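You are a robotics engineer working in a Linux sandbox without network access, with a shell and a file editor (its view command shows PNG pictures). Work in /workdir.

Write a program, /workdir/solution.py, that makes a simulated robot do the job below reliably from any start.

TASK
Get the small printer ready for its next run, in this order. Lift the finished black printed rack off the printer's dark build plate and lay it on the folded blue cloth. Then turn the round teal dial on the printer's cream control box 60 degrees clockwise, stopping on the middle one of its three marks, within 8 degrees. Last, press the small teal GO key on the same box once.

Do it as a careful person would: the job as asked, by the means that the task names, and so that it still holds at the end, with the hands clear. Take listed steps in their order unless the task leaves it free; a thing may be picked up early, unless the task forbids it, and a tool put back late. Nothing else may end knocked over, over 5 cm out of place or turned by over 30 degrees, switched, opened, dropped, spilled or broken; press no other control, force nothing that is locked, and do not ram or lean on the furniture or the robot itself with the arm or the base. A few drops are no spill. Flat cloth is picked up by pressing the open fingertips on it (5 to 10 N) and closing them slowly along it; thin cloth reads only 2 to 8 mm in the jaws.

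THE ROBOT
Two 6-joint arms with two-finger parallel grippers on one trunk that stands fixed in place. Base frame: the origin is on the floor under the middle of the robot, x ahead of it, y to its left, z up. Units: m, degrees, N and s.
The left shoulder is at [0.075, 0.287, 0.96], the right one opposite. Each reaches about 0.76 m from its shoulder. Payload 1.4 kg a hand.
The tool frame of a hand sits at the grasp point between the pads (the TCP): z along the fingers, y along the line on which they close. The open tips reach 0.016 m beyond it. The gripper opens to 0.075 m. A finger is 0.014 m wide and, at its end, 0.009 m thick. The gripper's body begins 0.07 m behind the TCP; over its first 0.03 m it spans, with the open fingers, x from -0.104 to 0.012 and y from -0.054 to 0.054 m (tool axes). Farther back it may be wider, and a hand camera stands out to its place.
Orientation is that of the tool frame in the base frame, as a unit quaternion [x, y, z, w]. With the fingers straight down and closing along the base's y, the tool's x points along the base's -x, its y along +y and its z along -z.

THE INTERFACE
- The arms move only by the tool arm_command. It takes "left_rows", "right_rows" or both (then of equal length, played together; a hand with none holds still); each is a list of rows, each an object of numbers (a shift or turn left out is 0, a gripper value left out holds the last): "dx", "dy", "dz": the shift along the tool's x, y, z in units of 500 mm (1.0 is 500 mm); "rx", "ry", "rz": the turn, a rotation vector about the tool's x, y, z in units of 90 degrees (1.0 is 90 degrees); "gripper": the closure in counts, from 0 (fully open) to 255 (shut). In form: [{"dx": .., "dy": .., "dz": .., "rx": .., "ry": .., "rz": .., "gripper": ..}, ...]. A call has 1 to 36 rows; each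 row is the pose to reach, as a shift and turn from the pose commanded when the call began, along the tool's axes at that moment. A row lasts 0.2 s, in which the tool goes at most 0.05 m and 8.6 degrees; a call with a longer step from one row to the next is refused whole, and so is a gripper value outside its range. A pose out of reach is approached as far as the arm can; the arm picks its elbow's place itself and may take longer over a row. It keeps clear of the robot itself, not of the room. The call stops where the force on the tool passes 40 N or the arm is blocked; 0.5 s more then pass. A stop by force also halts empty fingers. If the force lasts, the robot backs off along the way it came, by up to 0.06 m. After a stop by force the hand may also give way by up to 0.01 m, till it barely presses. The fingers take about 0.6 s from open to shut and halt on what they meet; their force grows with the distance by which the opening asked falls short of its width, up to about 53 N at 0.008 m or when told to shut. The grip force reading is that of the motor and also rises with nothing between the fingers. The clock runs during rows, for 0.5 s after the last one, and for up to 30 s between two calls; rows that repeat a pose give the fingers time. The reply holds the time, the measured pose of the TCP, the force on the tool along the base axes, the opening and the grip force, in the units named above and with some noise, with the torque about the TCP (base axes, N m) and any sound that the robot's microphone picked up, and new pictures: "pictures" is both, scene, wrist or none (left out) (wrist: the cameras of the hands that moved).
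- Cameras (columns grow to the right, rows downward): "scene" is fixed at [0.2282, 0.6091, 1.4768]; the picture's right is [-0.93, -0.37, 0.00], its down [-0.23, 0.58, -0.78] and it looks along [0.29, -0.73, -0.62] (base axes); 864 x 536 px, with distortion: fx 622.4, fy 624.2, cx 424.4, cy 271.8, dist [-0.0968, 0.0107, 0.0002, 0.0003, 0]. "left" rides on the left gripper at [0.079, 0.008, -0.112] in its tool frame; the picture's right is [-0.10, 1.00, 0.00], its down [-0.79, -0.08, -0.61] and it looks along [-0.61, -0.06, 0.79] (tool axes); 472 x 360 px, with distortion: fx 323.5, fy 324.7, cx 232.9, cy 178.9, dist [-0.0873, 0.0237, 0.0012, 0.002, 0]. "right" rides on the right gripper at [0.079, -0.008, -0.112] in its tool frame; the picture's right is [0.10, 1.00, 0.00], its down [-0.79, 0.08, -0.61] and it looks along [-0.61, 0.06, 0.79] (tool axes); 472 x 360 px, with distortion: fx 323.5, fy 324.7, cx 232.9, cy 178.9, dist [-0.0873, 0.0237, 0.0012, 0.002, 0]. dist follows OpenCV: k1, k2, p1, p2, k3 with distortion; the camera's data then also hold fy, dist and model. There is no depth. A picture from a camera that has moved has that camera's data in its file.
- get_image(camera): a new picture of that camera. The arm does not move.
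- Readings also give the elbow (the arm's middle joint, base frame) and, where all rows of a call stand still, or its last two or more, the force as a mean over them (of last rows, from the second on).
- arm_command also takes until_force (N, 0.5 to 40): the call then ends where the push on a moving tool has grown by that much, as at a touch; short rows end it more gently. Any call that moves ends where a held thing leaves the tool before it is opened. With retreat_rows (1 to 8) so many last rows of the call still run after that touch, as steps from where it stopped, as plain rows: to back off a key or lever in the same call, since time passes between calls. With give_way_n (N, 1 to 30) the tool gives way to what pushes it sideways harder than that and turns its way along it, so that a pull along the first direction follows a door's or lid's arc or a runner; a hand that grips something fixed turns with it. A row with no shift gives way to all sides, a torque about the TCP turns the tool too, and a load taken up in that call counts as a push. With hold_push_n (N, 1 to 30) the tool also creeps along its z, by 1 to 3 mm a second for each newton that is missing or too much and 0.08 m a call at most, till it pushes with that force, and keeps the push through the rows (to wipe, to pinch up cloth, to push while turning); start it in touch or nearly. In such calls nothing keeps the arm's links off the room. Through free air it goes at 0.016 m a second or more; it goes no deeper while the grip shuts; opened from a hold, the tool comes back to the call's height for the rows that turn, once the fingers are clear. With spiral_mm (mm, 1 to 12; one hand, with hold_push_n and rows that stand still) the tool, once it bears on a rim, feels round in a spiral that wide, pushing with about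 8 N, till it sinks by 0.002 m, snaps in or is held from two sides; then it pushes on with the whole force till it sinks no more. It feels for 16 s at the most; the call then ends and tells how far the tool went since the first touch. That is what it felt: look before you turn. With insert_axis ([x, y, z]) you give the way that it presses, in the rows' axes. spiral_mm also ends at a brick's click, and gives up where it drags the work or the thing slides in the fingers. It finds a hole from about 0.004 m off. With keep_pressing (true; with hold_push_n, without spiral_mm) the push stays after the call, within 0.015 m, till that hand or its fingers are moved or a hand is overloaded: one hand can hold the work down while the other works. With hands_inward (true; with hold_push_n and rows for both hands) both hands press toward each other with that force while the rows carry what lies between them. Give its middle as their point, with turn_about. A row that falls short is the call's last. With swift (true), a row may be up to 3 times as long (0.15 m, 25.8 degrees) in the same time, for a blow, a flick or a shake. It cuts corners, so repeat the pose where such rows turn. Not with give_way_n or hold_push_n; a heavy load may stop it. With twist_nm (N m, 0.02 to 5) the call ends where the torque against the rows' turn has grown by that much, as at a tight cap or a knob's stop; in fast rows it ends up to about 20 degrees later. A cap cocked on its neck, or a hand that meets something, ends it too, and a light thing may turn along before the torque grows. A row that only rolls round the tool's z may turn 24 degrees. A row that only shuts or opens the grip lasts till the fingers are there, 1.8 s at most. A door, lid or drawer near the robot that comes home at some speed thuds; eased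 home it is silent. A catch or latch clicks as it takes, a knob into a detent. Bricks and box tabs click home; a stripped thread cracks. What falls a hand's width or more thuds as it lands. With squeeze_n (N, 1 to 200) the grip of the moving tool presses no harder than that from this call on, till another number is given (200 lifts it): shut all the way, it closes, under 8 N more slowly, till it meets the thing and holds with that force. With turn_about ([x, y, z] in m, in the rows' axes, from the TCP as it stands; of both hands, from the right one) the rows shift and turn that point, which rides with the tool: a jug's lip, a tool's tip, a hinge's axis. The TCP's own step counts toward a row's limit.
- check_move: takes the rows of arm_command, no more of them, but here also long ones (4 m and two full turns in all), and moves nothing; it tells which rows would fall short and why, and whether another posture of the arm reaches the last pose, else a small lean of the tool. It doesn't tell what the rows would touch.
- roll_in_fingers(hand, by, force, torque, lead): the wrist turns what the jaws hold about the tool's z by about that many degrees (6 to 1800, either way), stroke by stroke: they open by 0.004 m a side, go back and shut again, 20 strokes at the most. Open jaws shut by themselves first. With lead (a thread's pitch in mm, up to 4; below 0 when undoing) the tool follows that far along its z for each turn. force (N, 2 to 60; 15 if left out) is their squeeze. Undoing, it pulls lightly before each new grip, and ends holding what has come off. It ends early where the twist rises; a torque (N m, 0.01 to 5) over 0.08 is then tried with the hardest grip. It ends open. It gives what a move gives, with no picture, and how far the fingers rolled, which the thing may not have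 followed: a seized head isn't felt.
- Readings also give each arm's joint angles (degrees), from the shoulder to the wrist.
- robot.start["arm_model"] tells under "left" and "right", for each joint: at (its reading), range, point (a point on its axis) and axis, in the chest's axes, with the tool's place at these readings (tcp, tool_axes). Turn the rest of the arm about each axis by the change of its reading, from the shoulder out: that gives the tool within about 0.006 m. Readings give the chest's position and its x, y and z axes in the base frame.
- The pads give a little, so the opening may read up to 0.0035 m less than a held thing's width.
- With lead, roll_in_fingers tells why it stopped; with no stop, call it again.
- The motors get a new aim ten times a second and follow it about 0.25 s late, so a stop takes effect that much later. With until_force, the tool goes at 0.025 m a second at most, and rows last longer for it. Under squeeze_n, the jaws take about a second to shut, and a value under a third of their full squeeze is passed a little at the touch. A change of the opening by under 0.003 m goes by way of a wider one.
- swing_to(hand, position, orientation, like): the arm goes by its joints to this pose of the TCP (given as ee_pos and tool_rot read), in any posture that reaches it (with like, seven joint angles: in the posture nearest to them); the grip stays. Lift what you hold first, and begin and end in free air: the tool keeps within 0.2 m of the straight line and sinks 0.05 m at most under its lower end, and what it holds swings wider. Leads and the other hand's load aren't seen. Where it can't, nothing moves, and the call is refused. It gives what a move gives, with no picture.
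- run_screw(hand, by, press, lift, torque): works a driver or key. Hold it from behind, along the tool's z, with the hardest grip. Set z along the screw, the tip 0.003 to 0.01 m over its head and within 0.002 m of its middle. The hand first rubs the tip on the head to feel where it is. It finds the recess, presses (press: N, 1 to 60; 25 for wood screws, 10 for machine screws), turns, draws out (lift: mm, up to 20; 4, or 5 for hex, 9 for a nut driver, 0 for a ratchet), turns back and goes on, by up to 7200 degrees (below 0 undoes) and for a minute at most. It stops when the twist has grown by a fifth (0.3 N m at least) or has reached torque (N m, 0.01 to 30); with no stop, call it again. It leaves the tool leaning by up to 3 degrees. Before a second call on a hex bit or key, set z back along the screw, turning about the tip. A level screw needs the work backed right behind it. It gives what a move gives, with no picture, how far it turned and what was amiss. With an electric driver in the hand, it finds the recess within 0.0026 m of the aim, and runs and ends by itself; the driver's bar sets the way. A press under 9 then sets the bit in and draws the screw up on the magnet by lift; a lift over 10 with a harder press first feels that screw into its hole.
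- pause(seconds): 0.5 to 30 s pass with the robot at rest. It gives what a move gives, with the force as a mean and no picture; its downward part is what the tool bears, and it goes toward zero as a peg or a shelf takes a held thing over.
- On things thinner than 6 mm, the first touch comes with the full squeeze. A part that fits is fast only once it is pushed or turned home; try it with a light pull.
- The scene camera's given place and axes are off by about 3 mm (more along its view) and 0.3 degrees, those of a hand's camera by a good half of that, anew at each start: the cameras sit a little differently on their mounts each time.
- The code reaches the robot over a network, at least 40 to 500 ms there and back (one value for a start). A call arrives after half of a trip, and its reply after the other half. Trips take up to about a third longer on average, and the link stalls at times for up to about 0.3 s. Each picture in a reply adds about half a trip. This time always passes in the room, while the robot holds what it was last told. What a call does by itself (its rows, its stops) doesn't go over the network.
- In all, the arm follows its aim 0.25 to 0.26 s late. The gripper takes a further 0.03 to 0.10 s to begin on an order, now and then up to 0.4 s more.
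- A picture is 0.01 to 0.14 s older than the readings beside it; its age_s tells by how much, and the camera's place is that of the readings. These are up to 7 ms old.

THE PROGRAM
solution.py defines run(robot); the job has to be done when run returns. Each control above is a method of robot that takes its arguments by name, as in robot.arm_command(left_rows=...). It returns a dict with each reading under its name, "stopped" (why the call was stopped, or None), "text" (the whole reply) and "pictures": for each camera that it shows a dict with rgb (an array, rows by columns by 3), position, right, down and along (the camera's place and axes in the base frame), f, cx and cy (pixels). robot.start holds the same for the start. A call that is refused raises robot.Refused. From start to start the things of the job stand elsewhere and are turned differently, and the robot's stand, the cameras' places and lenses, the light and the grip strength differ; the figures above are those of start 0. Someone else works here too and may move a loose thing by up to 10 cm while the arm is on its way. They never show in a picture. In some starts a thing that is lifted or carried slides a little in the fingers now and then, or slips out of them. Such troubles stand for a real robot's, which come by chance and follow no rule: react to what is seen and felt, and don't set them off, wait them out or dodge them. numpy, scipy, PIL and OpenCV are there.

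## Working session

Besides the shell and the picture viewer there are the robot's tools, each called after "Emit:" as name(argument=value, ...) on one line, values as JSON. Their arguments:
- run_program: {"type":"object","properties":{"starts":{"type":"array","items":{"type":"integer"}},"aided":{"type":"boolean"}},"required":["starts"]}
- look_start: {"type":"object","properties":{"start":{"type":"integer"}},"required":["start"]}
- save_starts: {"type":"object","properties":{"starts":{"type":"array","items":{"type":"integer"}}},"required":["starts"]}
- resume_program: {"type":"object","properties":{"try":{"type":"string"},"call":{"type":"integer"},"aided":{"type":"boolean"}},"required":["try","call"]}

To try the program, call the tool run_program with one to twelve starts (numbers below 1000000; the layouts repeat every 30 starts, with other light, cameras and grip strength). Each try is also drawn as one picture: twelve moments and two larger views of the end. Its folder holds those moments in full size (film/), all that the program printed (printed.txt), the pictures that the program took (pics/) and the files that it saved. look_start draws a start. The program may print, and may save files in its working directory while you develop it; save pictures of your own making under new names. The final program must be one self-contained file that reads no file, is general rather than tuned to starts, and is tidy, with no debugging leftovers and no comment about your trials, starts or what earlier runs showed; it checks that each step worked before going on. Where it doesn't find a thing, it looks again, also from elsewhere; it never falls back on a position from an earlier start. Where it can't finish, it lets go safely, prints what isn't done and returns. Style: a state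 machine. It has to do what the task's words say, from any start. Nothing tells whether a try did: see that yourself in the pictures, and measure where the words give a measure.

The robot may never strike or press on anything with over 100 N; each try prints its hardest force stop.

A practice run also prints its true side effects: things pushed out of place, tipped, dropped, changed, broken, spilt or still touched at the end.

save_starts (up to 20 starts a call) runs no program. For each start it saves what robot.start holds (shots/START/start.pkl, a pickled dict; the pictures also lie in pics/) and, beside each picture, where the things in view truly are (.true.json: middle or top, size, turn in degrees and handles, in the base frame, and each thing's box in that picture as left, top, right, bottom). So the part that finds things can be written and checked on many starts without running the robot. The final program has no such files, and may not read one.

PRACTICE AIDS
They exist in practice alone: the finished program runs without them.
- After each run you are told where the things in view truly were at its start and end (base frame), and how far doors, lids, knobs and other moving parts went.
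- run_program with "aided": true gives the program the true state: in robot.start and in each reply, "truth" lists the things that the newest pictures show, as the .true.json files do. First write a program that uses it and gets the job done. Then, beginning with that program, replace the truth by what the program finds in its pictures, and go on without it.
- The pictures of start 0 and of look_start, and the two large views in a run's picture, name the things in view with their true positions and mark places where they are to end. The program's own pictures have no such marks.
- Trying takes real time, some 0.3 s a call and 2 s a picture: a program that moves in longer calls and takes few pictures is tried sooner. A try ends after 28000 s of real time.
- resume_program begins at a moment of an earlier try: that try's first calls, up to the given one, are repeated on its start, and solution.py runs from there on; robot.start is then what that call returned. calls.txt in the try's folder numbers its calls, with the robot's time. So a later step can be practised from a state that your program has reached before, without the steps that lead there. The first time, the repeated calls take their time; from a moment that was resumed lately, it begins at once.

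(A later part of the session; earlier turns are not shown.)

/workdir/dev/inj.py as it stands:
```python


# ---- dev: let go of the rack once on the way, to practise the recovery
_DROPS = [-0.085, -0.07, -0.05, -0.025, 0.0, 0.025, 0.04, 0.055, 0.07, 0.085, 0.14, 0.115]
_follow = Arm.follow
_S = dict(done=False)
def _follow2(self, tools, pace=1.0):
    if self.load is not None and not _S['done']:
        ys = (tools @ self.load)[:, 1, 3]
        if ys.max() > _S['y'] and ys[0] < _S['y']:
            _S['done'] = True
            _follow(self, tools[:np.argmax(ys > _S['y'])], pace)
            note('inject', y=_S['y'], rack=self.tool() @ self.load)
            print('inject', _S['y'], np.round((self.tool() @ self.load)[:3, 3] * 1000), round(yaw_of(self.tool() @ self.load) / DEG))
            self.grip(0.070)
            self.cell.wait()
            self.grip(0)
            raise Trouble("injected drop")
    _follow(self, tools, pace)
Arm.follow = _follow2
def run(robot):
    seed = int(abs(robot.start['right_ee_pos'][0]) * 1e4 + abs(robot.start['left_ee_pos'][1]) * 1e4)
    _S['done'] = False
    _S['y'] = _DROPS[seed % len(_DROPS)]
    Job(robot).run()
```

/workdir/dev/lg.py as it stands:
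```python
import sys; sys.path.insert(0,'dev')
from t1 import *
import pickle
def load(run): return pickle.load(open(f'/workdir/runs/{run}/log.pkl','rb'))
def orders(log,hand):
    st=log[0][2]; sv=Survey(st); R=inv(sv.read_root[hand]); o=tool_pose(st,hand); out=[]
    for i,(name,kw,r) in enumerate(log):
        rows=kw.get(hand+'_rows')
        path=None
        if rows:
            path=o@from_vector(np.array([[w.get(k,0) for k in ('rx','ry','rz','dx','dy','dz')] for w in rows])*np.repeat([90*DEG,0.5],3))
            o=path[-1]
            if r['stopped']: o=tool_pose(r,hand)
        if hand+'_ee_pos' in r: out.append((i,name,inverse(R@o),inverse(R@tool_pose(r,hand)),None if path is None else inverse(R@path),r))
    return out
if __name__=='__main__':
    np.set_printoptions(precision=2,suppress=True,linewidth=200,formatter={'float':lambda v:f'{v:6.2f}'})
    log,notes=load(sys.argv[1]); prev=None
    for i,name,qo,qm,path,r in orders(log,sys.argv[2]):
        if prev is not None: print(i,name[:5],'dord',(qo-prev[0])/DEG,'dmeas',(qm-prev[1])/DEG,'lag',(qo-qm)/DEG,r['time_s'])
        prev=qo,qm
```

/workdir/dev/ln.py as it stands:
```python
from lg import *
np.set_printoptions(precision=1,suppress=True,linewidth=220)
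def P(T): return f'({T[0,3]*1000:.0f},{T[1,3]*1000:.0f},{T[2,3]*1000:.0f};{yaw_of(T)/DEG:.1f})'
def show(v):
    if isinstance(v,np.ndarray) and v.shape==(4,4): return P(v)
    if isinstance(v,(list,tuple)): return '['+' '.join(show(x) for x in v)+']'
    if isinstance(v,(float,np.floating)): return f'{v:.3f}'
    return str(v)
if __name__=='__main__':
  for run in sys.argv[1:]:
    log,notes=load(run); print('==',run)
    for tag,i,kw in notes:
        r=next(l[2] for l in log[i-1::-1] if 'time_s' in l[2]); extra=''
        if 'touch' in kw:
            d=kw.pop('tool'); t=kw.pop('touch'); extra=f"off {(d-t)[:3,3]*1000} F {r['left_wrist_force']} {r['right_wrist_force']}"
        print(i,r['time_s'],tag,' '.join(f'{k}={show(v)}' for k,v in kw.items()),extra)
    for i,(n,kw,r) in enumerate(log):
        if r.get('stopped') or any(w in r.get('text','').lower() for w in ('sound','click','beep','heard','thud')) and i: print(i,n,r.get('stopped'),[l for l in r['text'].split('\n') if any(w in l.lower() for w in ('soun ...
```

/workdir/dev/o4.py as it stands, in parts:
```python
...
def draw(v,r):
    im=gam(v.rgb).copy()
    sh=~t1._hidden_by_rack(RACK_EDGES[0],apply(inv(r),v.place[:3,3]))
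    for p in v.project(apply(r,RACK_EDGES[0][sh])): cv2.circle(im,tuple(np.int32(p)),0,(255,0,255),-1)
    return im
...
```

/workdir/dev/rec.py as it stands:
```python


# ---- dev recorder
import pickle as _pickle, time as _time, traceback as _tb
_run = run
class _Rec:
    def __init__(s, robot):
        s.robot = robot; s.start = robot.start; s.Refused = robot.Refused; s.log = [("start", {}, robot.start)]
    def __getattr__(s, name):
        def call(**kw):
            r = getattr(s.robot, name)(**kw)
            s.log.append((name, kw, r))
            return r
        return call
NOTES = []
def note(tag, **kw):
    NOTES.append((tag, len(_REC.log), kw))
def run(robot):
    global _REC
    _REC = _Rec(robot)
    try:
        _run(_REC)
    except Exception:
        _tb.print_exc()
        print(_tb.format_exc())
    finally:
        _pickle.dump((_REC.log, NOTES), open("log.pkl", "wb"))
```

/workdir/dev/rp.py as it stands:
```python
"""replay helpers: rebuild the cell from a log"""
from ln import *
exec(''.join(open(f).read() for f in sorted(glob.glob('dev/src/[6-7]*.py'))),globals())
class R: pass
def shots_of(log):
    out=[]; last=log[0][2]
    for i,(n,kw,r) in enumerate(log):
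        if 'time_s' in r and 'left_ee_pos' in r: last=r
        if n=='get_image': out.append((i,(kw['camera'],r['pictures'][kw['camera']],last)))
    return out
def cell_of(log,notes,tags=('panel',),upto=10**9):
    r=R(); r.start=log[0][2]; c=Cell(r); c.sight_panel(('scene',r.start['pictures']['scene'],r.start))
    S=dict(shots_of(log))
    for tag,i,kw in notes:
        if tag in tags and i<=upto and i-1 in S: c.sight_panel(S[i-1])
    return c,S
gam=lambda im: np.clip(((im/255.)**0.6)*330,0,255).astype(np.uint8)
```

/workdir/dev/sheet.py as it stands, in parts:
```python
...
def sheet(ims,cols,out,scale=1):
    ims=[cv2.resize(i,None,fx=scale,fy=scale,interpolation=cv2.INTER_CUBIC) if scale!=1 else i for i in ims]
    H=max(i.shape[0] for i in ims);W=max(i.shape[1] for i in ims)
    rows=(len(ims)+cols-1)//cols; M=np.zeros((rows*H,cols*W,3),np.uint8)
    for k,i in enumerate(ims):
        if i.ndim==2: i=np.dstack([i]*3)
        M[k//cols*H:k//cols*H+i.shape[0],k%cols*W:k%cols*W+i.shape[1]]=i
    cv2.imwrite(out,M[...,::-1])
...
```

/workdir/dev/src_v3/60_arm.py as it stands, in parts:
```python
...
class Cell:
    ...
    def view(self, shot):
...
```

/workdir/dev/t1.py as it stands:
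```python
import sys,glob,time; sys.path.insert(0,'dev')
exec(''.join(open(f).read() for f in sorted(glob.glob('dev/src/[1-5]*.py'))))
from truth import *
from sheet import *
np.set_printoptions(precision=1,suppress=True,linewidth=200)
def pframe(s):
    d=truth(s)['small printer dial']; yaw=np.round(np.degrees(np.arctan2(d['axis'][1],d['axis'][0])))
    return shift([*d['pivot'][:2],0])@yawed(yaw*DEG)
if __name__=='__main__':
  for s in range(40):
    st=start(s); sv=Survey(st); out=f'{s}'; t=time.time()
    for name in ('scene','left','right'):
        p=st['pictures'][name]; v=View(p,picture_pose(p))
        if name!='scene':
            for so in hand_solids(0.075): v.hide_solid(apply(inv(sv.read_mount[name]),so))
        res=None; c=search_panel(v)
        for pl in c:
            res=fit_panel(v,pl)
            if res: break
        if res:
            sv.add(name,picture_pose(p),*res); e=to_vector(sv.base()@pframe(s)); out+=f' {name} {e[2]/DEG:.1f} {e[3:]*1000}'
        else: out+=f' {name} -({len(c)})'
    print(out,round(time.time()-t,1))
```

```bash
cd /workdir; for r in 10 14 30; do python dev/ln.py 033_start$r | sed -n '/inject/,$p' | grep -vE "cloth cloth|panel" | cut -c1-170 | head -24; echo; done; cat dev/o4.py
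```

```text
52 120.9 inject y=0.085 rack=(98,82,862;6.9) 
55 125.6 trouble text=injected drop 
68 153.9 racks fits=[[(-42,455,760;44.5) 0.449] [(63,-342,850;179.9) 0.383]] 
71 164.3 racks fits=[[(97,87,768;-3.3) 0.600] [(97,87,767;-3.4) 0.600]] 
74 196.8 racks fits=[[(96,87,771;-2.8) 0.610] [(96,87,771;-2.7) 0.609]] 
85 242.9 racks fits=[[(-52,445,760;44.1) 0.424] [(-15,-264,850;90.0) 0.302]] 
85 242.9 hover rack=(96,87,771;-2.8) seen=(99,87,771;-2.9) fit=0.551 own=0.551 
86 252.8 down height=0.026 
86 252.8 trouble text=the fingers did not get down beside the rack 
97 271.2 racks fits=[[(-15,-264,850;90.2) 0.305] [(-15,-191,850;89.9) 0.263]] 
100 280.7 racks fits=[[(96,86,769;-2.8) 0.581] [(96,86,769;-2.9) 0.581]] 
104 315.3 racks fits=[[(96,87,771;-3.1) 0.598] [(96,87,771;-3.2) 0.598]] 
113 359.8 racks fits=[[(-53,445,760;45.4) 0.440] [(92,88,759;-4.6) 0.286]] 
113 359.8 hover rack=(96,87,771;-3.1) seen=(99,89,772;-1.1) fit=0.675 own=0.675 
114 369.9 down height=0.025 
114 369.9 trouble text=the fingers did not get down beside the rack 
125 388.3 racks fits=[[(-15,-264,850;90.0) 0.309] [(147,66,760;91.7) 0.220]] 
128 398.1 racks fits=[[(97,86,768;-2.5) 0.579] [(97,86,768;-2.8) 0.579]] 
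132 430.9 racks fits=[[(96,87,771;-3.1) 0.597] [(96,87,771;-2.9) 0.597]] 
139 472.4 racks fits=[[(-52,445,760;43.8) 0.443] [(-15,-264,850;90.0) 0.302]] 
139 472.4 hover rack=(96,87,771;-3.1) seen=(99,86,771;-2.3) fit=0.767 own=0.767 
140 482.8 down height=0.024 
140 482.8 trouble text=the fingers did not get down beside the rack 
151 501.2 racks fits=[[(-15,-265,850;90.2) 0.301] [(54,-97,850;8.0) 0.222]] 

43 103.0 inject y=0.115 rack=(79,113,851;9.7) 
46 107.5 trouble text=injected drop 
55 122.5 racks fits=[[(83,108,760;10.5) 0.795] [(74,111,760;-172.0) 0.315]] 
58 132.4 racks fits=[[(83,107,760;11.0) 0.851] [(83,106,760;11.1) 0.823]] 
62 167.7 racks fits=[[(83,107,759;10.8) 0.793] [(83,107,759;10.8) 0.793]] 
74 214.8 racks fits=[[(107,-40,760;0.9) 0.310] [(57,-113,850;-0.3) 0.299]] 
74 214.8 hover rack=(83,107,759;10.8) seen=(86,109,757;11.1) fit=0.883 own=0.883 
75 223.8 down height=0.029 
75 223.8 trouble text=the fingers did not get down beside the rack 
86 242.2 racks fits=[[(84,108,760;10.5) 0.803] [(75,112,760;-171.8) 0.318]] 
89 251.9 racks fits=[[(84,109,758;10.5) 0.899] [(84,109,758;10.6) 0.899]] 
93 284.0 racks fits=[[(83,108,760;10.1) 0.851] [(83,108,760;10.1) 0.845]] 
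101 326.5 racks fits=[[(84,106,760;12.1) 0.661] [(102,-38,760;-1.4) 0.282]] 
101 326.5 hover rack=(83,108,760;10.1) seen=(85,109,760;10.7) fit=0.780 own=0.780 
103 337.0 down height=0.006 
104 338.8 shut opening=0.023 grip=(-80,-0,23;168.0) off [ 4.8 -0.7  9.3] F [-0.1, 0.3, 0.8] [-4.2, -4.6, 3.4]
104 338.8 trouble text=the fingers did not close on the rack 
115 357.9 racks fits=[[(86,84,760;6.6) 0.370] [(31,272,780;-37.1) 0.359]] 
118 367.6 racks fits=[[(85,83,760;6.3) 0.752] [(85,83,760;6.2) 0.752]] 
122 402.3 racks fits=[[(85,83,761;6.7) 0.694] [(85,84,760;7.1) 0.693]] 
122 402.3 trouble text=it is out of reach of both arms 
132 445.9 racks fits=[[(86,84,760;6.9) 0.370] [(103,-38,760;-1.8) 0.292]] 
135 455.4 racks fits=[[(86,86,757;7.0) 0.775] [(86,86,757;6.7) 0.774]] 
139 488.1 racks fits=[[(87,85,758;7.1) 0.791] [(87,86,758;7.0) 0.789]] 

49 93.5 inject y=0.040 rack=(113,36,864;-0.1) 
52 97.8 trouble text=injected drop 
65 120.1 racks fits=[[(127,95,760;-11.0) 0.424] [(144,-64,760;0.4) 0.336]] 
68 130.0 racks fits=[[(114,58,791;-11.6) 0.550] [(115,54,792;-11.5) 0.538]] 
72 165.3 racks fits=[[(114,58,791;-11.5) 0.500] [(113,58,792;-11.5) 0.500]] 
72 165.3 trouble text=it is out of reach of both arms 
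82 206.3 racks fits=[[(127,95,760;-11.2) 0.436] [(-120,182,780;-90.2) 0.346]] 
85 215.2 racks fits=[[(114,54,796;-12.0) 0.522] [(115,54,796;-12.2) 0.518]] 
89 246.1 racks fits=[[(113,54,794;-12.1) 0.888] [(111,56,793;-12.0) 0.438]] 
92 279.8 racks fits=[[(113,55,794;-12.1) 0.836] [(157,-104,850;179.8) 0.498]] 
92 279.8 trouble text=it is out of reach of both arms 
105 326.8 racks fits=[[(127,95,760;-11.2) 0.432] [(68,-64,760;-1.0) 0.361]] 
108 335.7 racks fits=[[(113,50,792;-11.5) 0.577] [(108,52,806;-11.9) 0.566]] 
112 370.6 racks fits=[[(113,49,790;-11.8) 0.584] [(113,49,790;-11.7) 0.560]] 
112 370.6 trouble text=it is out of reach of both arms 
122 411.4 racks fits=[[(127,95,760;-11.1) 0.430] [(68,-65,760;0.3) 0.363]] 
125 419.8 racks fits=[[(113,55,795;-12.0) 0.548] [(111,56,795;-11.8) 0.547]] 
129 449.8 racks fits=[[(112,53,796;-12.6) 0.739] [(112,56,794;-11.9) 0.411]] 
132 483.0 racks fits=[[(115,55,790;-11.5) 0.786] [(217,-96,850;144.0) 0.390]] 
135 516.8 racks fits=[[(117,55,787;-11.7) 0.898] [(114,71,813;-11.6) 0.471]] 
135 516.8 trouble text=it is out of reach of both arms 
145 558.0 racks fits=[[(127,96,760;-11.1) 0.420] [(145,-64,760;0.5) 0.323]] 
148 566.8 racks fits=[[(79,54,806;-11.9) 0.512] [(62,59,792;14.2) 0.496]] 
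152 599.4 racks fits=[[(78,54,805;-11.4) 0.479] [(73,58,803;26.8) 0.438]] 

from rp import *
import t1
def draw(v,r):
    im=gam(v.rgb).copy()
    sh=~t1._hidden_by_rack(RACK_EDGES[0],apply(inv(r),v.place[:3,3]))
    for p in v.project(apply(r,RACK_EDGES[0][sh])): cv2.circle(im,tuple(np.int32(p)),0,(255,0,255),-1)
    return im
if __name__=='__main__':
    run=sys.argv[1]; log,notes=load(run); c,S=cell_of(log,notes,upto=20); out=[]
    for tag,i,kw in notes:
        if tag=='racks' and i-1 in S and S[i-1][0]!='scene' and len(out)<6:
            v=c.view(S[i-1]); r=kw['fits'][0][0]; r2,f=refine_rack([v],r); print(i,P(r),'%.2f'%kw['fits'][0][1],'alone',P(r2),'%.2f'%f,'eye',v.place[:3,3]*1000)
            out.append(draw(v,r))
    sheet(out,3,'dev/z.png')
```

```bash
cd /workdir; cat > dev/o8.py <<'E'
from o4 import *
out=[]
for run,idx in (('033_start10',(71,74,85)),('033_start14',(58,74,101)),('033_start30',(68,72,89))):
    log,notes=load(run); c,S=cell_of(log,notes,upto=idx[0])
    for i in idx:
        v=c.view(S[i-1]); kw=[k for t,j,k in notes if j==i][-1]; r=kw['rack'] if 'rack' in kw else kw['fits'][0][0]
        out.append(draw(v,r)); print(run,i,S[i-1][0],P(r),'pitch %.0f roll %.0f'%(np.degrees(np.arcsin(r[2,0])),np.degrees(np.arctan2(r[2,1],r[2,2]))))
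sheet(out,3,'dev/z.png')
E
python dev/o8.py
```

```text
033_start10 71 right (97,87,768;-3.3) pitch -6 roll 9
033_start10 74 right (96,87,771;-2.8) pitch -6 roll 11
033_start10 85 right (96,87,771;-2.8) pitch -6 roll 11
033_start14 58 right (83,107,760;11.0) pitch -1 roll 6
033_start14 74 right (83,107,759;10.8) pitch 0 roll 5
033_start14 101 right (83,108,760;10.1) pitch 0 roll 0
033_start30 68 right (114,58,791;-11.6) pitch 1 roll -60Traceback (most recent call last):
  File "/workdir/dev/o8.py", line 6, in <module>
    v=c.view(S[i-1]); kw=[k for t,j,k in notes if j==i][-1]; r=kw['rack'] if 'rack' in kw else kw['fits'][0][0]
                                                                                               ~~^^^^^^^^
KeyError: 'fits'
```

View /workdir/dev/z.png

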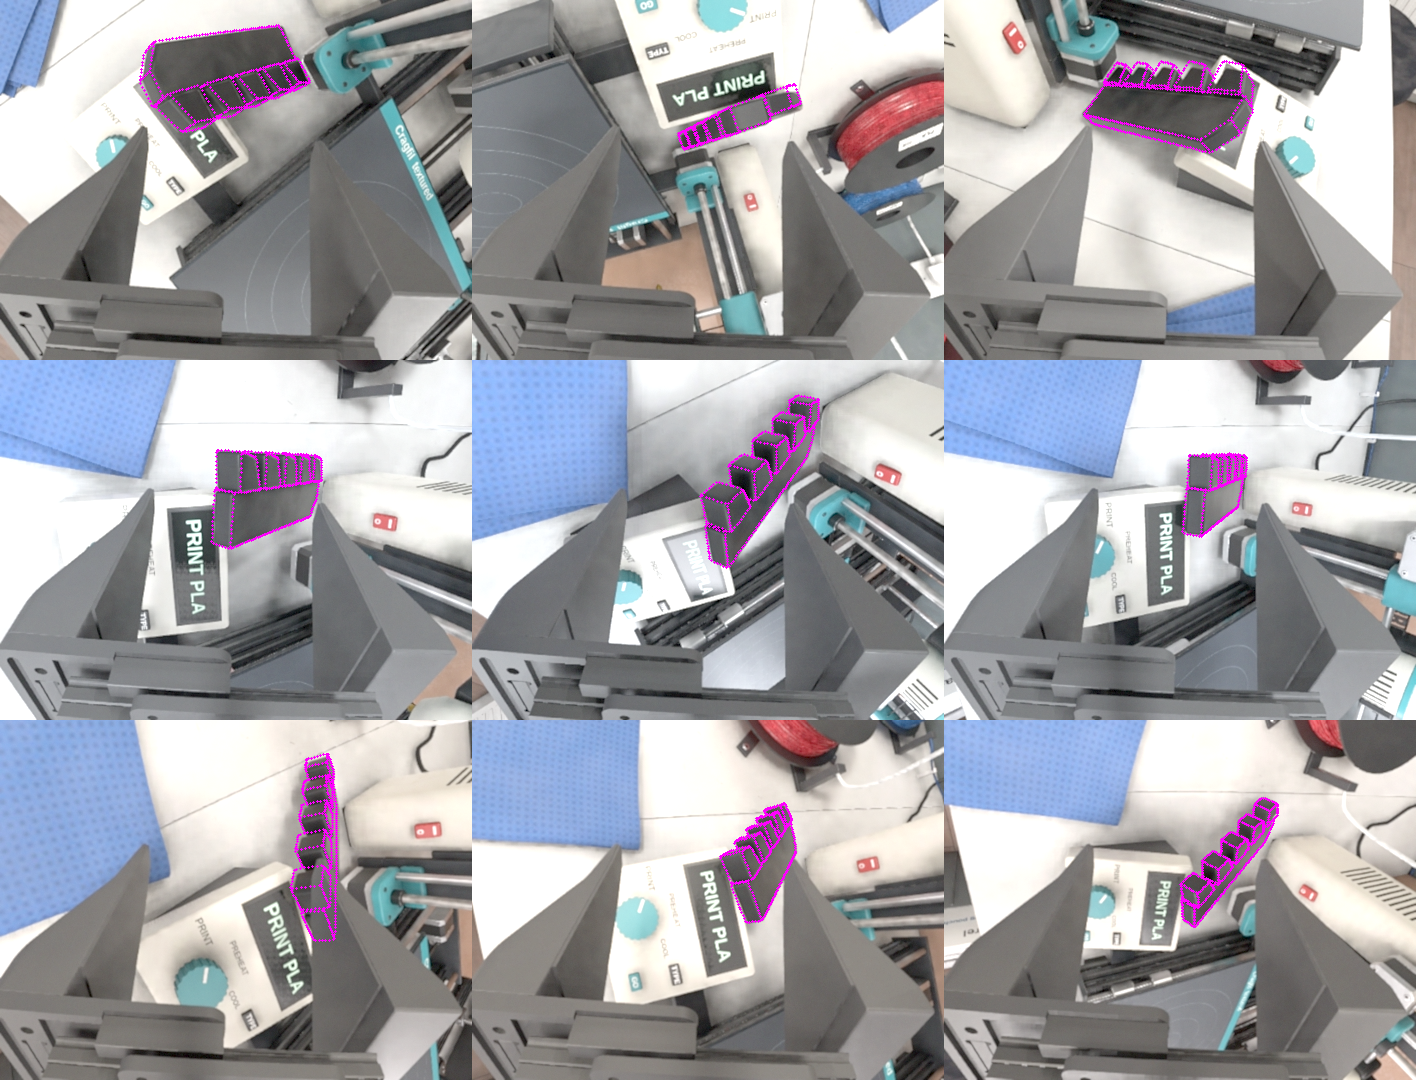

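```bash
cd /workdir; ls; ls dev dev/src; wc -l dev/src/*.py; cat dev/final.sh dev/b.sh dev/bi.sh
```

```text
dev
pics
runs
shots
solution.py
start0
dev:
b.sh
bi.sh
build.sh
cal1.pkl
cal1.py
cal2.pkl
cal2.py
cal3.py
cal4.py
cal5.py
cal6.pkl
cal6.py
col1.py
drop.py
drop2.py
drop3.py
drop4.py
drop5.py
drop6.py
e1.py
e2.py
e3.py
e4.py
ex_base.py
fall_data.py
falls.pkl
final.sh
geo1.py
geo2.py
inj.py
inj2.py
inj_data.py
k1.py
k2.py
k3.py
k4.py
kin.py
l2.py
l3.py
l5.py
lg.py
ln.py
mk.sh
mkres.py
o1.py
o2.py
o3.py
o4.py
o5.py
o6.py
o7.py
o8.py
outc.pkl
ov.py
ov0.png
ov12.png
ov18.png
ov2.py
ov24.png
ov30.png
ov36.png
ov6.png
rec.py
rp.py
scams.pkl
sheet.py
src
src_v1
src_v2
src_v3
t1.py
t10.py
t11.py
t12.py
t13.py
t14.py
t15.py
t16.py
t17.py
t2.py
t3.py
t4.py
t5.py
t6.py
t7.py
t8.py
t9.py
tk.py
track.py
truth.py
v1.py
v2.py
v3.py
v4.py
v5.py
vis0.py
x1.py
x2.py
xk1.py
xk2.py
xk3.py
xk4.py
xk5.py
xkb.py
xs1.py
xs2.py
xs3.py
z.png

dev/src:
10_head.py
20_models.py
30_kin.py
40_vision.py
45_things.py
50_survey.py
60_arm.py
70_plans.py
80_job.py
  114 dev/src/10_head.py
   79 dev/src/20_models.py
   96 dev/src/30_kin.py
  225 dev/src/40_vision.py
  183 dev/src/45_things.py
   85 dev/src/50_survey.py
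  302 dev/src/60_arm.py
  130 dev/src/70_plans.py
  397 dev/src/80_job.py
 1611 total
cd /workdir; cat dev/src/*.py | grep -v "^ *note(" > solution.py; python -c "import ast;ast.parse(open(\"solution.py\").read())"
cd /workdir; cat dev/src/*.py dev/rec.py > solution.py; python -c "import ast;ast.parse(open(\"solution.py\").read())"
cd /workdir; cat dev/src/*.py dev/inj.py dev/rec.py > solution.py; python -c "import ast;ast.parse(open(\"solution.py\").read())"
```

```bash
cd /workdir; sh dev/final.sh; cat dev/src/10_head.py dev/src/20_models.py dev/src/30_kin.py
```

```text
"""Get the small printer ready for its next run.

The job is a state machine (see Job): find the printer, lay the rack on the cloth, turn the
dial to its middle mark, press GO once, and take the hands away.

The arms' readings are off by degrees, so every picture of the control panel also serves to
calibrate the camera and the arm that took it (see Survey). All planning is done in the printer's
frame: origin on the floor under the dial, x into the desk, y to the left, z up.
Lengths are in metres and angles in radians unless a name says otherwise.
"""
from collections import Counter

import cv2
import numpy as np
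from scipy.ndimage import map_coordinates
from scipy.optimize import least_squares
from scipy.spatial.transform import Rotation

DEG = np.pi / 180
X, Y, Z = np.eye(3)
HANDS = ("left", "right")


class Trouble(Exception):
    """A step did not work out as planned."""


# ---------------------------------------------------------------- poses and shapes

def unit(v):
    return v / np.linalg.norm(v, axis=-1, keepdims=True)


def pose(axes=np.eye(3), origin=(0, 0, 0)):
    """4 x 4 pose; like most helpers here it also takes stacks of values."""
    axes, origin = np.asarray(axes, float), np.asarray(origin, float)
    T = np.zeros(np.broadcast_shapes(axes.shape[:-2], origin.shape[:-1]) + (4, 4))
    T[..., :3, :3], T[..., :3, 3], T[..., 3, 3] = axes, origin, 1
    return T


def shift(v):
    return pose(origin=v)


def turn(rotvec):
    rotvec = np.asarray(rotvec, float)
    axes = Rotation.from_rotvec(rotvec.reshape(-1, 3)).as_matrix()
    return pose(axes.reshape(rotvec.shape[:-1] + (3, 3)))


def yawed(angle):
    return turn(np.multiply.outer(angle, Z))


def above(T, height):
    return shift(np.multiply.outer(height, Z)) @ T


def inv(T):
    back = np.swapaxes(T[..., :3, :3], -1, -2)
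    return pose(back, -np.einsum("...ij,...j->...i", back, T[..., :3, 3]))


def apply(T, points):
    return np.asarray(points, float) @ np.swapaxes(T[..., :3, :3], -1, -2) + (
        T[:3, 3] if T.ndim == 2 else T[..., None, :3, 3])


def from_vector(v):
    """Pose from six numbers: a rotation vector and a shift."""
    return shift(v[..., 3:6]) @ turn(v[..., :3])


def to_vector(T):
    rotvec = Rotation.from_matrix(T[..., :3, :3].reshape(-1, 3, 3)).as_rotvec()
    return np.concatenate([rotvec.reshape(T.shape[:-2] + (3,)), T[..., :3, 3]], -1)


def between(A, B, share):
    """Poses on the straight way from A to B."""
    return A @ from_vector(np.multiply.outer(share, to_vector(inv(A) @ B)))


def yaw_of(T):
    return np.arctan2(T[..., 1, 0], T[..., 0, 0])


def wrap(angle, period=2 * np.pi):
    return (angle + period / 2) % period - period / 2


def grid(*axes):
    """All combinations of the given values, one flat array for each."""
    return [a.ravel() for a in np.meshgrid(*axes, indexing="ij")]


def rectangle(x0, x1, y0, y1):
    return np.array([(x0, y0), (x1, y0), (x1, y1), (x0, y1)])


def circle(radius, count=24):
    angles = np.arange(count) * 2 * np.pi / count
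    return radius * np.c_[np.cos(angles), np.sin(angles)]


def level(polygon, z):
    return np.c_[polygon, np.full(len(polygon), z)]


def prism(polygon, z0, z1):
    return np.vstack([level(polygon, z0), level(polygon, z1)])


# ---------------------------------------------------------------- the things of the job

DESK_Z, PLATE_Z, CLOTH_Z = 0.760, 0.850, 0.780
DESK_EDGE_X = -0.112
PLATE = (-0.029, 0.211, -0.347, -0.093)
ON_PLATE = np.array([0.06, -0.21, PLATE_Z])

# The control panel slopes by 20 degrees. Its own frame lies at the foot of the dial.
PANEL = shift((0, 0, 0.799)) @ turn(-20 * DEG * Y)
PANEL_MIDDLE = apply(PANEL, (0.025, -0.012, 0))
DIAL_RADIUS, DIAL_TOP, POINTER_TOP = 0.0164, 0.010, 0.011
DIAL_MIDDLE_MARK = 0.0                  # pointer angle about the panel's z; it starts at +60 degrees
GO_KEY = np.array([-0.012, -0.048, 0.0012])
PANEL_PARTS = [apply(PANEL, part) for part in (
    level(rectangle(0.04415, 0.07977, -0.05875, 0.03487), -0.0009),     # display
    prism(circle(DIAL_RADIUS), 0.0001, DIAL_TOP),                       # dial
    prism(rectangle(-0.0165, -0.0075, -0.055, -0.041), -0.001, 0.0012),  # GO key
    prism(rectangle(0.0155, 0.0245, -0.0585, -0.0415), -0.001, 0.0012))]  # TYPE key

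# The rack is a slab with five teeth. Its frame: x along it, y toward the teeth, z from its underside.
RACK_WIDTH, RACK_HEIGHT = 0.063, 0.020
RACK_SLAB = np.array([(-0.083, -0.0315), (0.070, -0.0315), (0.084, -0.013), (0.084, 0.006), (-0.083, 0.006)])
RACK_TOOTH = np.array([(-0.081, 0.006), (-0.054, 0.006), (-0.064, 0.0285), (-0.083, 0.0315)])
RACK_FACES = [level(RACK_SLAB, 0.0155)] + [level(RACK_TOOTH + (0.034 * k, 0), 0.019) for k in range(5)]
RACK_BOX = prism(rectangle(-0.084, 0.084, -0.0315, 0.0315), 0, RACK_HEIGHT)
RACK_BALLS = level(np.transpose(grid(np.linspace(-0.076, 0.076, 6), (-0.024, 0.024))), RACK_HEIGHT / 2)
UPTURN = shift(RACK_HEIGHT * Z) @ turn(np.pi * X)       # lays it on its back in the same place

CLOTH_SIDE = 0.164
CLOTH_AREA, CLOTH_STEP = (-0.18, 0.24, -0.06, 0.56), 0.002      # the part of the desk that is searched for it

# Boxes as (frame, low corner, high corner): what a fallen rack may rest on, and all that the arms keep clear of.
CONTROL_BOX = (PANEL, (-0.034, -0.068, -0.06), (0.089, 0.044, 0.001))
SUPPORTS = [
    CONTROL_BOX,
    (PANEL, (-0.017, -0.017, 0.0), (0.017, 0.017, DIAL_TOP)),           # dial
    (pose(), (DESK_EDGE_X, -1.5, 0.62), (0.8, 1.5, DESK_Z)),            # desk
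    (pose(), (PLATE[0], PLATE[2], 0.7), (0.45, PLATE[3], PLATE_Z)),     # bed and build plate
    (pose(), (0.19, -0.087, 0.7), (0.25, -0.033, 0.826)),               # motor at the foot of the gantry
]
FURNITURE = SUPPORTS + [
    (pose(), (-0.055, -0.33, 0.7), (0.0, -0.11, 0.826)),                # front of the bed's frame
    (pose(), (0.212, -0.42, 0.7), (0.40, -0.02, 1.25)),                 # gantry
    (pose(), (0.226, -0.02, 0.7), (0.40, 0.14, 1.25)),                  # power supply
    (pose(), (0.165, -0.142, 0.933), (0.23, -0.086, 1.05)),             # print head
    (pose(), (0.13, -0.13, 1.05), (0.25, 0.13, 1.35)),                  # arch of the feed tube
    (pose(), (0.16, 0.06, 0.95), (0.30, 0.14, 1.1)),                    # its way down to the spool
    (pose(), (0.165, 0.13, 0.7), (0.8, 1.5, 0.85)),                     # spool and loose things
    (pose(), (0.0, 0.50, 0.7), (0.8, 1.5, 0.80)),                       # tools farther along the desk
    (pose(), (0.33, 0.48, 0.7), (0.8, 1.5, 1.10)),                      # filament dryer
    (pose(), (-0.11, -0.50, 0.7), (0.8, -0.37, 0.80)),                  # cords beside the printer
    (pose(), (0.05, -1.5, 0.7), (0.8, -0.48, 1.6)),                     # the neighbouring printer
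]
# Until the printer is found, the arms stay close to the robot and high up (base frame).
UNSEEN_ROOM = [(pose(), (0.1, -2, 0), (2, 2, 0.90)), (pose(), (0.44, -2, 0), (2, 2, 2))]
# The robot's cross-beam and mast, in the base frame.
TRUNK = [((-0.10, -0.43, 0.0), (0.175, 0.43, 0.86)), ((-0.05, -0.04, 0.8), (0.03, 0.04, 2.0))]
# What falls on the sloping control box hits its keys and slides off the desk, so the rack is carried
# past behind the box. A passage holds the rack's possible poses at its two ends; the best comes first.
_PASSAGE_ENDS = np.array([[(0.106, -0.115, 0.895)], [(0.120, 0.065, 0.885)]])
PASSAGES = [shift(_PASSAGE_ENDS) @ yawed(np.r_[-16:9:8, 164:189:8] * DEG)]
PASSAGES += [shift(_PASSAGE_ENDS - nearer * X) @ yawed(np.arange(0, 360, 10) * DEG) for nearer in (0, 0.03)]


def cloth_box(cloth):
    return cloth, (-CLOTH_SIDE / 2, -CLOTH_SIDE / 2, DESK_Z - CLOTH_Z), (CLOTH_SIDE / 2, CLOTH_SIDE / 2, 0)


def box_gaps(points, boxes):
    """Distance from each point to the nearest box."""
    nearest = np.inf
    for frame, low, high in boxes:
        local = (points - frame[:3, 3]) @ frame[:3, :3]
        outside = np.maximum(np.subtract(low, local), np.subtract(local, high))
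        gap = np.linalg.norm(np.maximum(outside, 0), axis=-1) + np.minimum(outside.max(-1), 0)
        nearest = np.minimum(nearest, gap)
    return nearest


# ---------------------------------------------------------------- the arm

# Joint values: azimuth, shoulder, elbow bend (0 is straight), wrist pitch, wrist swing, roll.
# An arm's root frame lies on its first axis at the height of the shoulder.
SHOULDER_OUT, UPPER_ARM, FOREARM, WRIST, FOREARM_KINK = 0.02, 0.264, 0.2522, 0.074, 13.76 * DEG
HUB_TO_TCP = np.array([0.044, 0, 0.1663])
JOINT_LOW = np.array([-140, -80, 14, -85, -84, -114]) * DEG
JOINT_HIGH = np.array([140, 112, 155, 85, 84, 114]) * DEG
FULL_OPENING, TIP_REACH, TIP_HALF_WIDTH = 0.075, 0.016, 0.007
FINGERTIP_BALLS = 6


def _fingers(opening):
    """Outline of each finger (tool frame) at its tip, its waist and its root."""
    half = opening / 2
    cuts = ((TIP_REACH, -0.007, 0.007, 0.0, 0.006), (-0.020, -0.042, 0.009, -0.001, 0.016),
            (-0.050, -0.104, 0.012, -0.003, 0.035), (-0.066, -0.104, 0.012, -0.003, 0.035))
    return [[level(rectangle(x0, x1, side * (half + y0), side * (half + y1)), z) for z, x0, x1, y0, y1 in cuts]
            for side in (-1, 1)]


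def _hand_balls(opening):
    """Balls (x, y, z, radius) in the tool frame that stand for the hand; fingertips first."""
    half = opening / 2
    balls = [(x, s * (half + 0.004), 0.011, 0.005) for x in (-0.003, 0.003) for s in (-1, 1)]
    balls += [(x, s * (half + 0.008), -0.022, 0.006) for x in (0.004, -0.036) for s in (-1, 1)]
    for s in (-1, 1):
        balls += [(x, s * (half + 0.025), -0.056, 0.011) for x in (0.002, -0.048, -0.096)]
        balls += [(x, s * 0.022, -0.072, 0.014) for x in (-0.002, -0.048, -0.092)]
    balls += [(-0.044, 0, z, 0.031) for z in (-0.105, -0.14, -0.175)] + [(-0.08, 0, -0.098, 0.02)]
    balls += [(0.088, 0, -0.118, 0.02), (0.055, 0, -0.121, 0.009), (0.025, 0, -0.121, 0.009)]
    return np.array(balls)


def _chain(q):
    """Tool pose and the balls (centres, radii) of the links, in the root frame."""
    azimuth, shoulder, bend, pitch, swing, roll = (q[..., i, None] for i in range(6))
    out, across = np.cos(azimuth) * X + np.sin(azimuth) * Y, np.cos(azimuth) * Y - np.sin(azimuth) * X

    def heading(angle):
        return np.sin(angle) * out + np.cos(angle) * Z

    start = SHOULDER_OUT * out
    elbow = start + UPPER_ARM * heading(shoulder)
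    wrist = elbow + FOREARM * heading(shoulder + bend)
    slope = shoulder + bend + FOREARM_KINK + pitch
    hub, inward = wrist + WRIST * heading(slope), heading(slope + np.pi / 2)
    z = np.cos(swing) * heading(slope) + np.sin(swing) * across
    x = np.cos(roll) * inward + np.sin(roll) * np.cross(z, inward)
    tool = pose(np.stack([x, np.cross(z, x), z], -1), hub + HUB_TO_TCP[0] * x + HUB_TO_TCP[2] * z)
    knee = elbow + 0.06 * heading(shoulder + bend + FOREARM_KINK - np.pi / 2)
    centres = [start + (elbow - start) * t for t in (0.35, 0.7, 1)]
    centres += [knee + (wrist - knee) * t for t in (0, 0.25, 0.5, 0.75, 1)] + [hub - 0.07 * inward]
    return tool, np.stack(centres, -2), np.array([0.045, 0.045, 0.055, 0.05, 0.04, 0.04, 0.04, 0.045, 0.045])


def forward(q):
    return _chain(q)[0]


def inverse(T):
    """Joint values for a tool pose in the root frame; out of reach, the bend comes out as 0."""
    x, z = T[..., :3, 0], T[..., :3, 2]
    hub = T[..., :3, 3] - T[..., :3, :3] @ HUB_TO_TCP
    azimuth = np.arctan2(hub[..., 1], hub[..., 0])
    out = np.cos(azimuth)[..., None] * X + np.sin(azimuth)[..., None] * Y
    slope = np.arctan2((z * out).sum(-1), z[..., 2]) % (2 * np.pi)
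    swing = np.arcsin(np.clip((z * np.cross(Z, out)).sum(-1), -1, 1))
    far = (hub * out).sum(-1) - SHOULDER_OUT - WRIST * np.sin(slope)
    high = hub[..., 2] - WRIST * np.cos(slope)
    bend = np.arccos(np.clip((far ** 2 + high ** 2 - UPPER_ARM ** 2 - FOREARM ** 2) / (2 * UPPER_ARM * FOREARM), -1, 1))
    shoulder = np.arctan2(far, high) - np.arctan2(FOREARM * np.sin(bend), UPPER_ARM + FOREARM * np.cos(bend))
    inward = np.cos(slope)[..., None] * out - np.sin(slope)[..., None] * Z
    roll = np.arctan2((np.cross(inward, x) * z).sum(-1), (inward * x).sum(-1))
    return np.stack([azimuth, shoulder, bend, slope - shoulder - bend - FOREARM_KINK, swing, roll], -1)


def joint_room(q):
    """How far the joints are from their nearest limit; negative beyond it."""
    return np.minimum(q - JOINT_LOW, JOINT_HIGH - q).min(-1)


def arm_balls(root, q, opening):
    """Centres and radii of the balls that stand for an arm; fingertips first."""
    tool, centres, radii = _chain(q)
    hand = _hand_balls(opening)
    centres = np.concatenate([apply(tool, hand[:, :3]), centres], -2)
    return apply(root, centres), np.r_[hand[:, 3], radii]


def hand_solids(opening):
    """Convex pieces (tool frame) of the hand that its own camera sees."""
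    pieces = [np.vstack(cuts[i:i + 2]) for cuts in _fingers(opening) for i in range(3)]
    return pieces + [prism(rectangle(-0.104, 0.012, -0.075, 0.075), -0.075, -0.060)]
```

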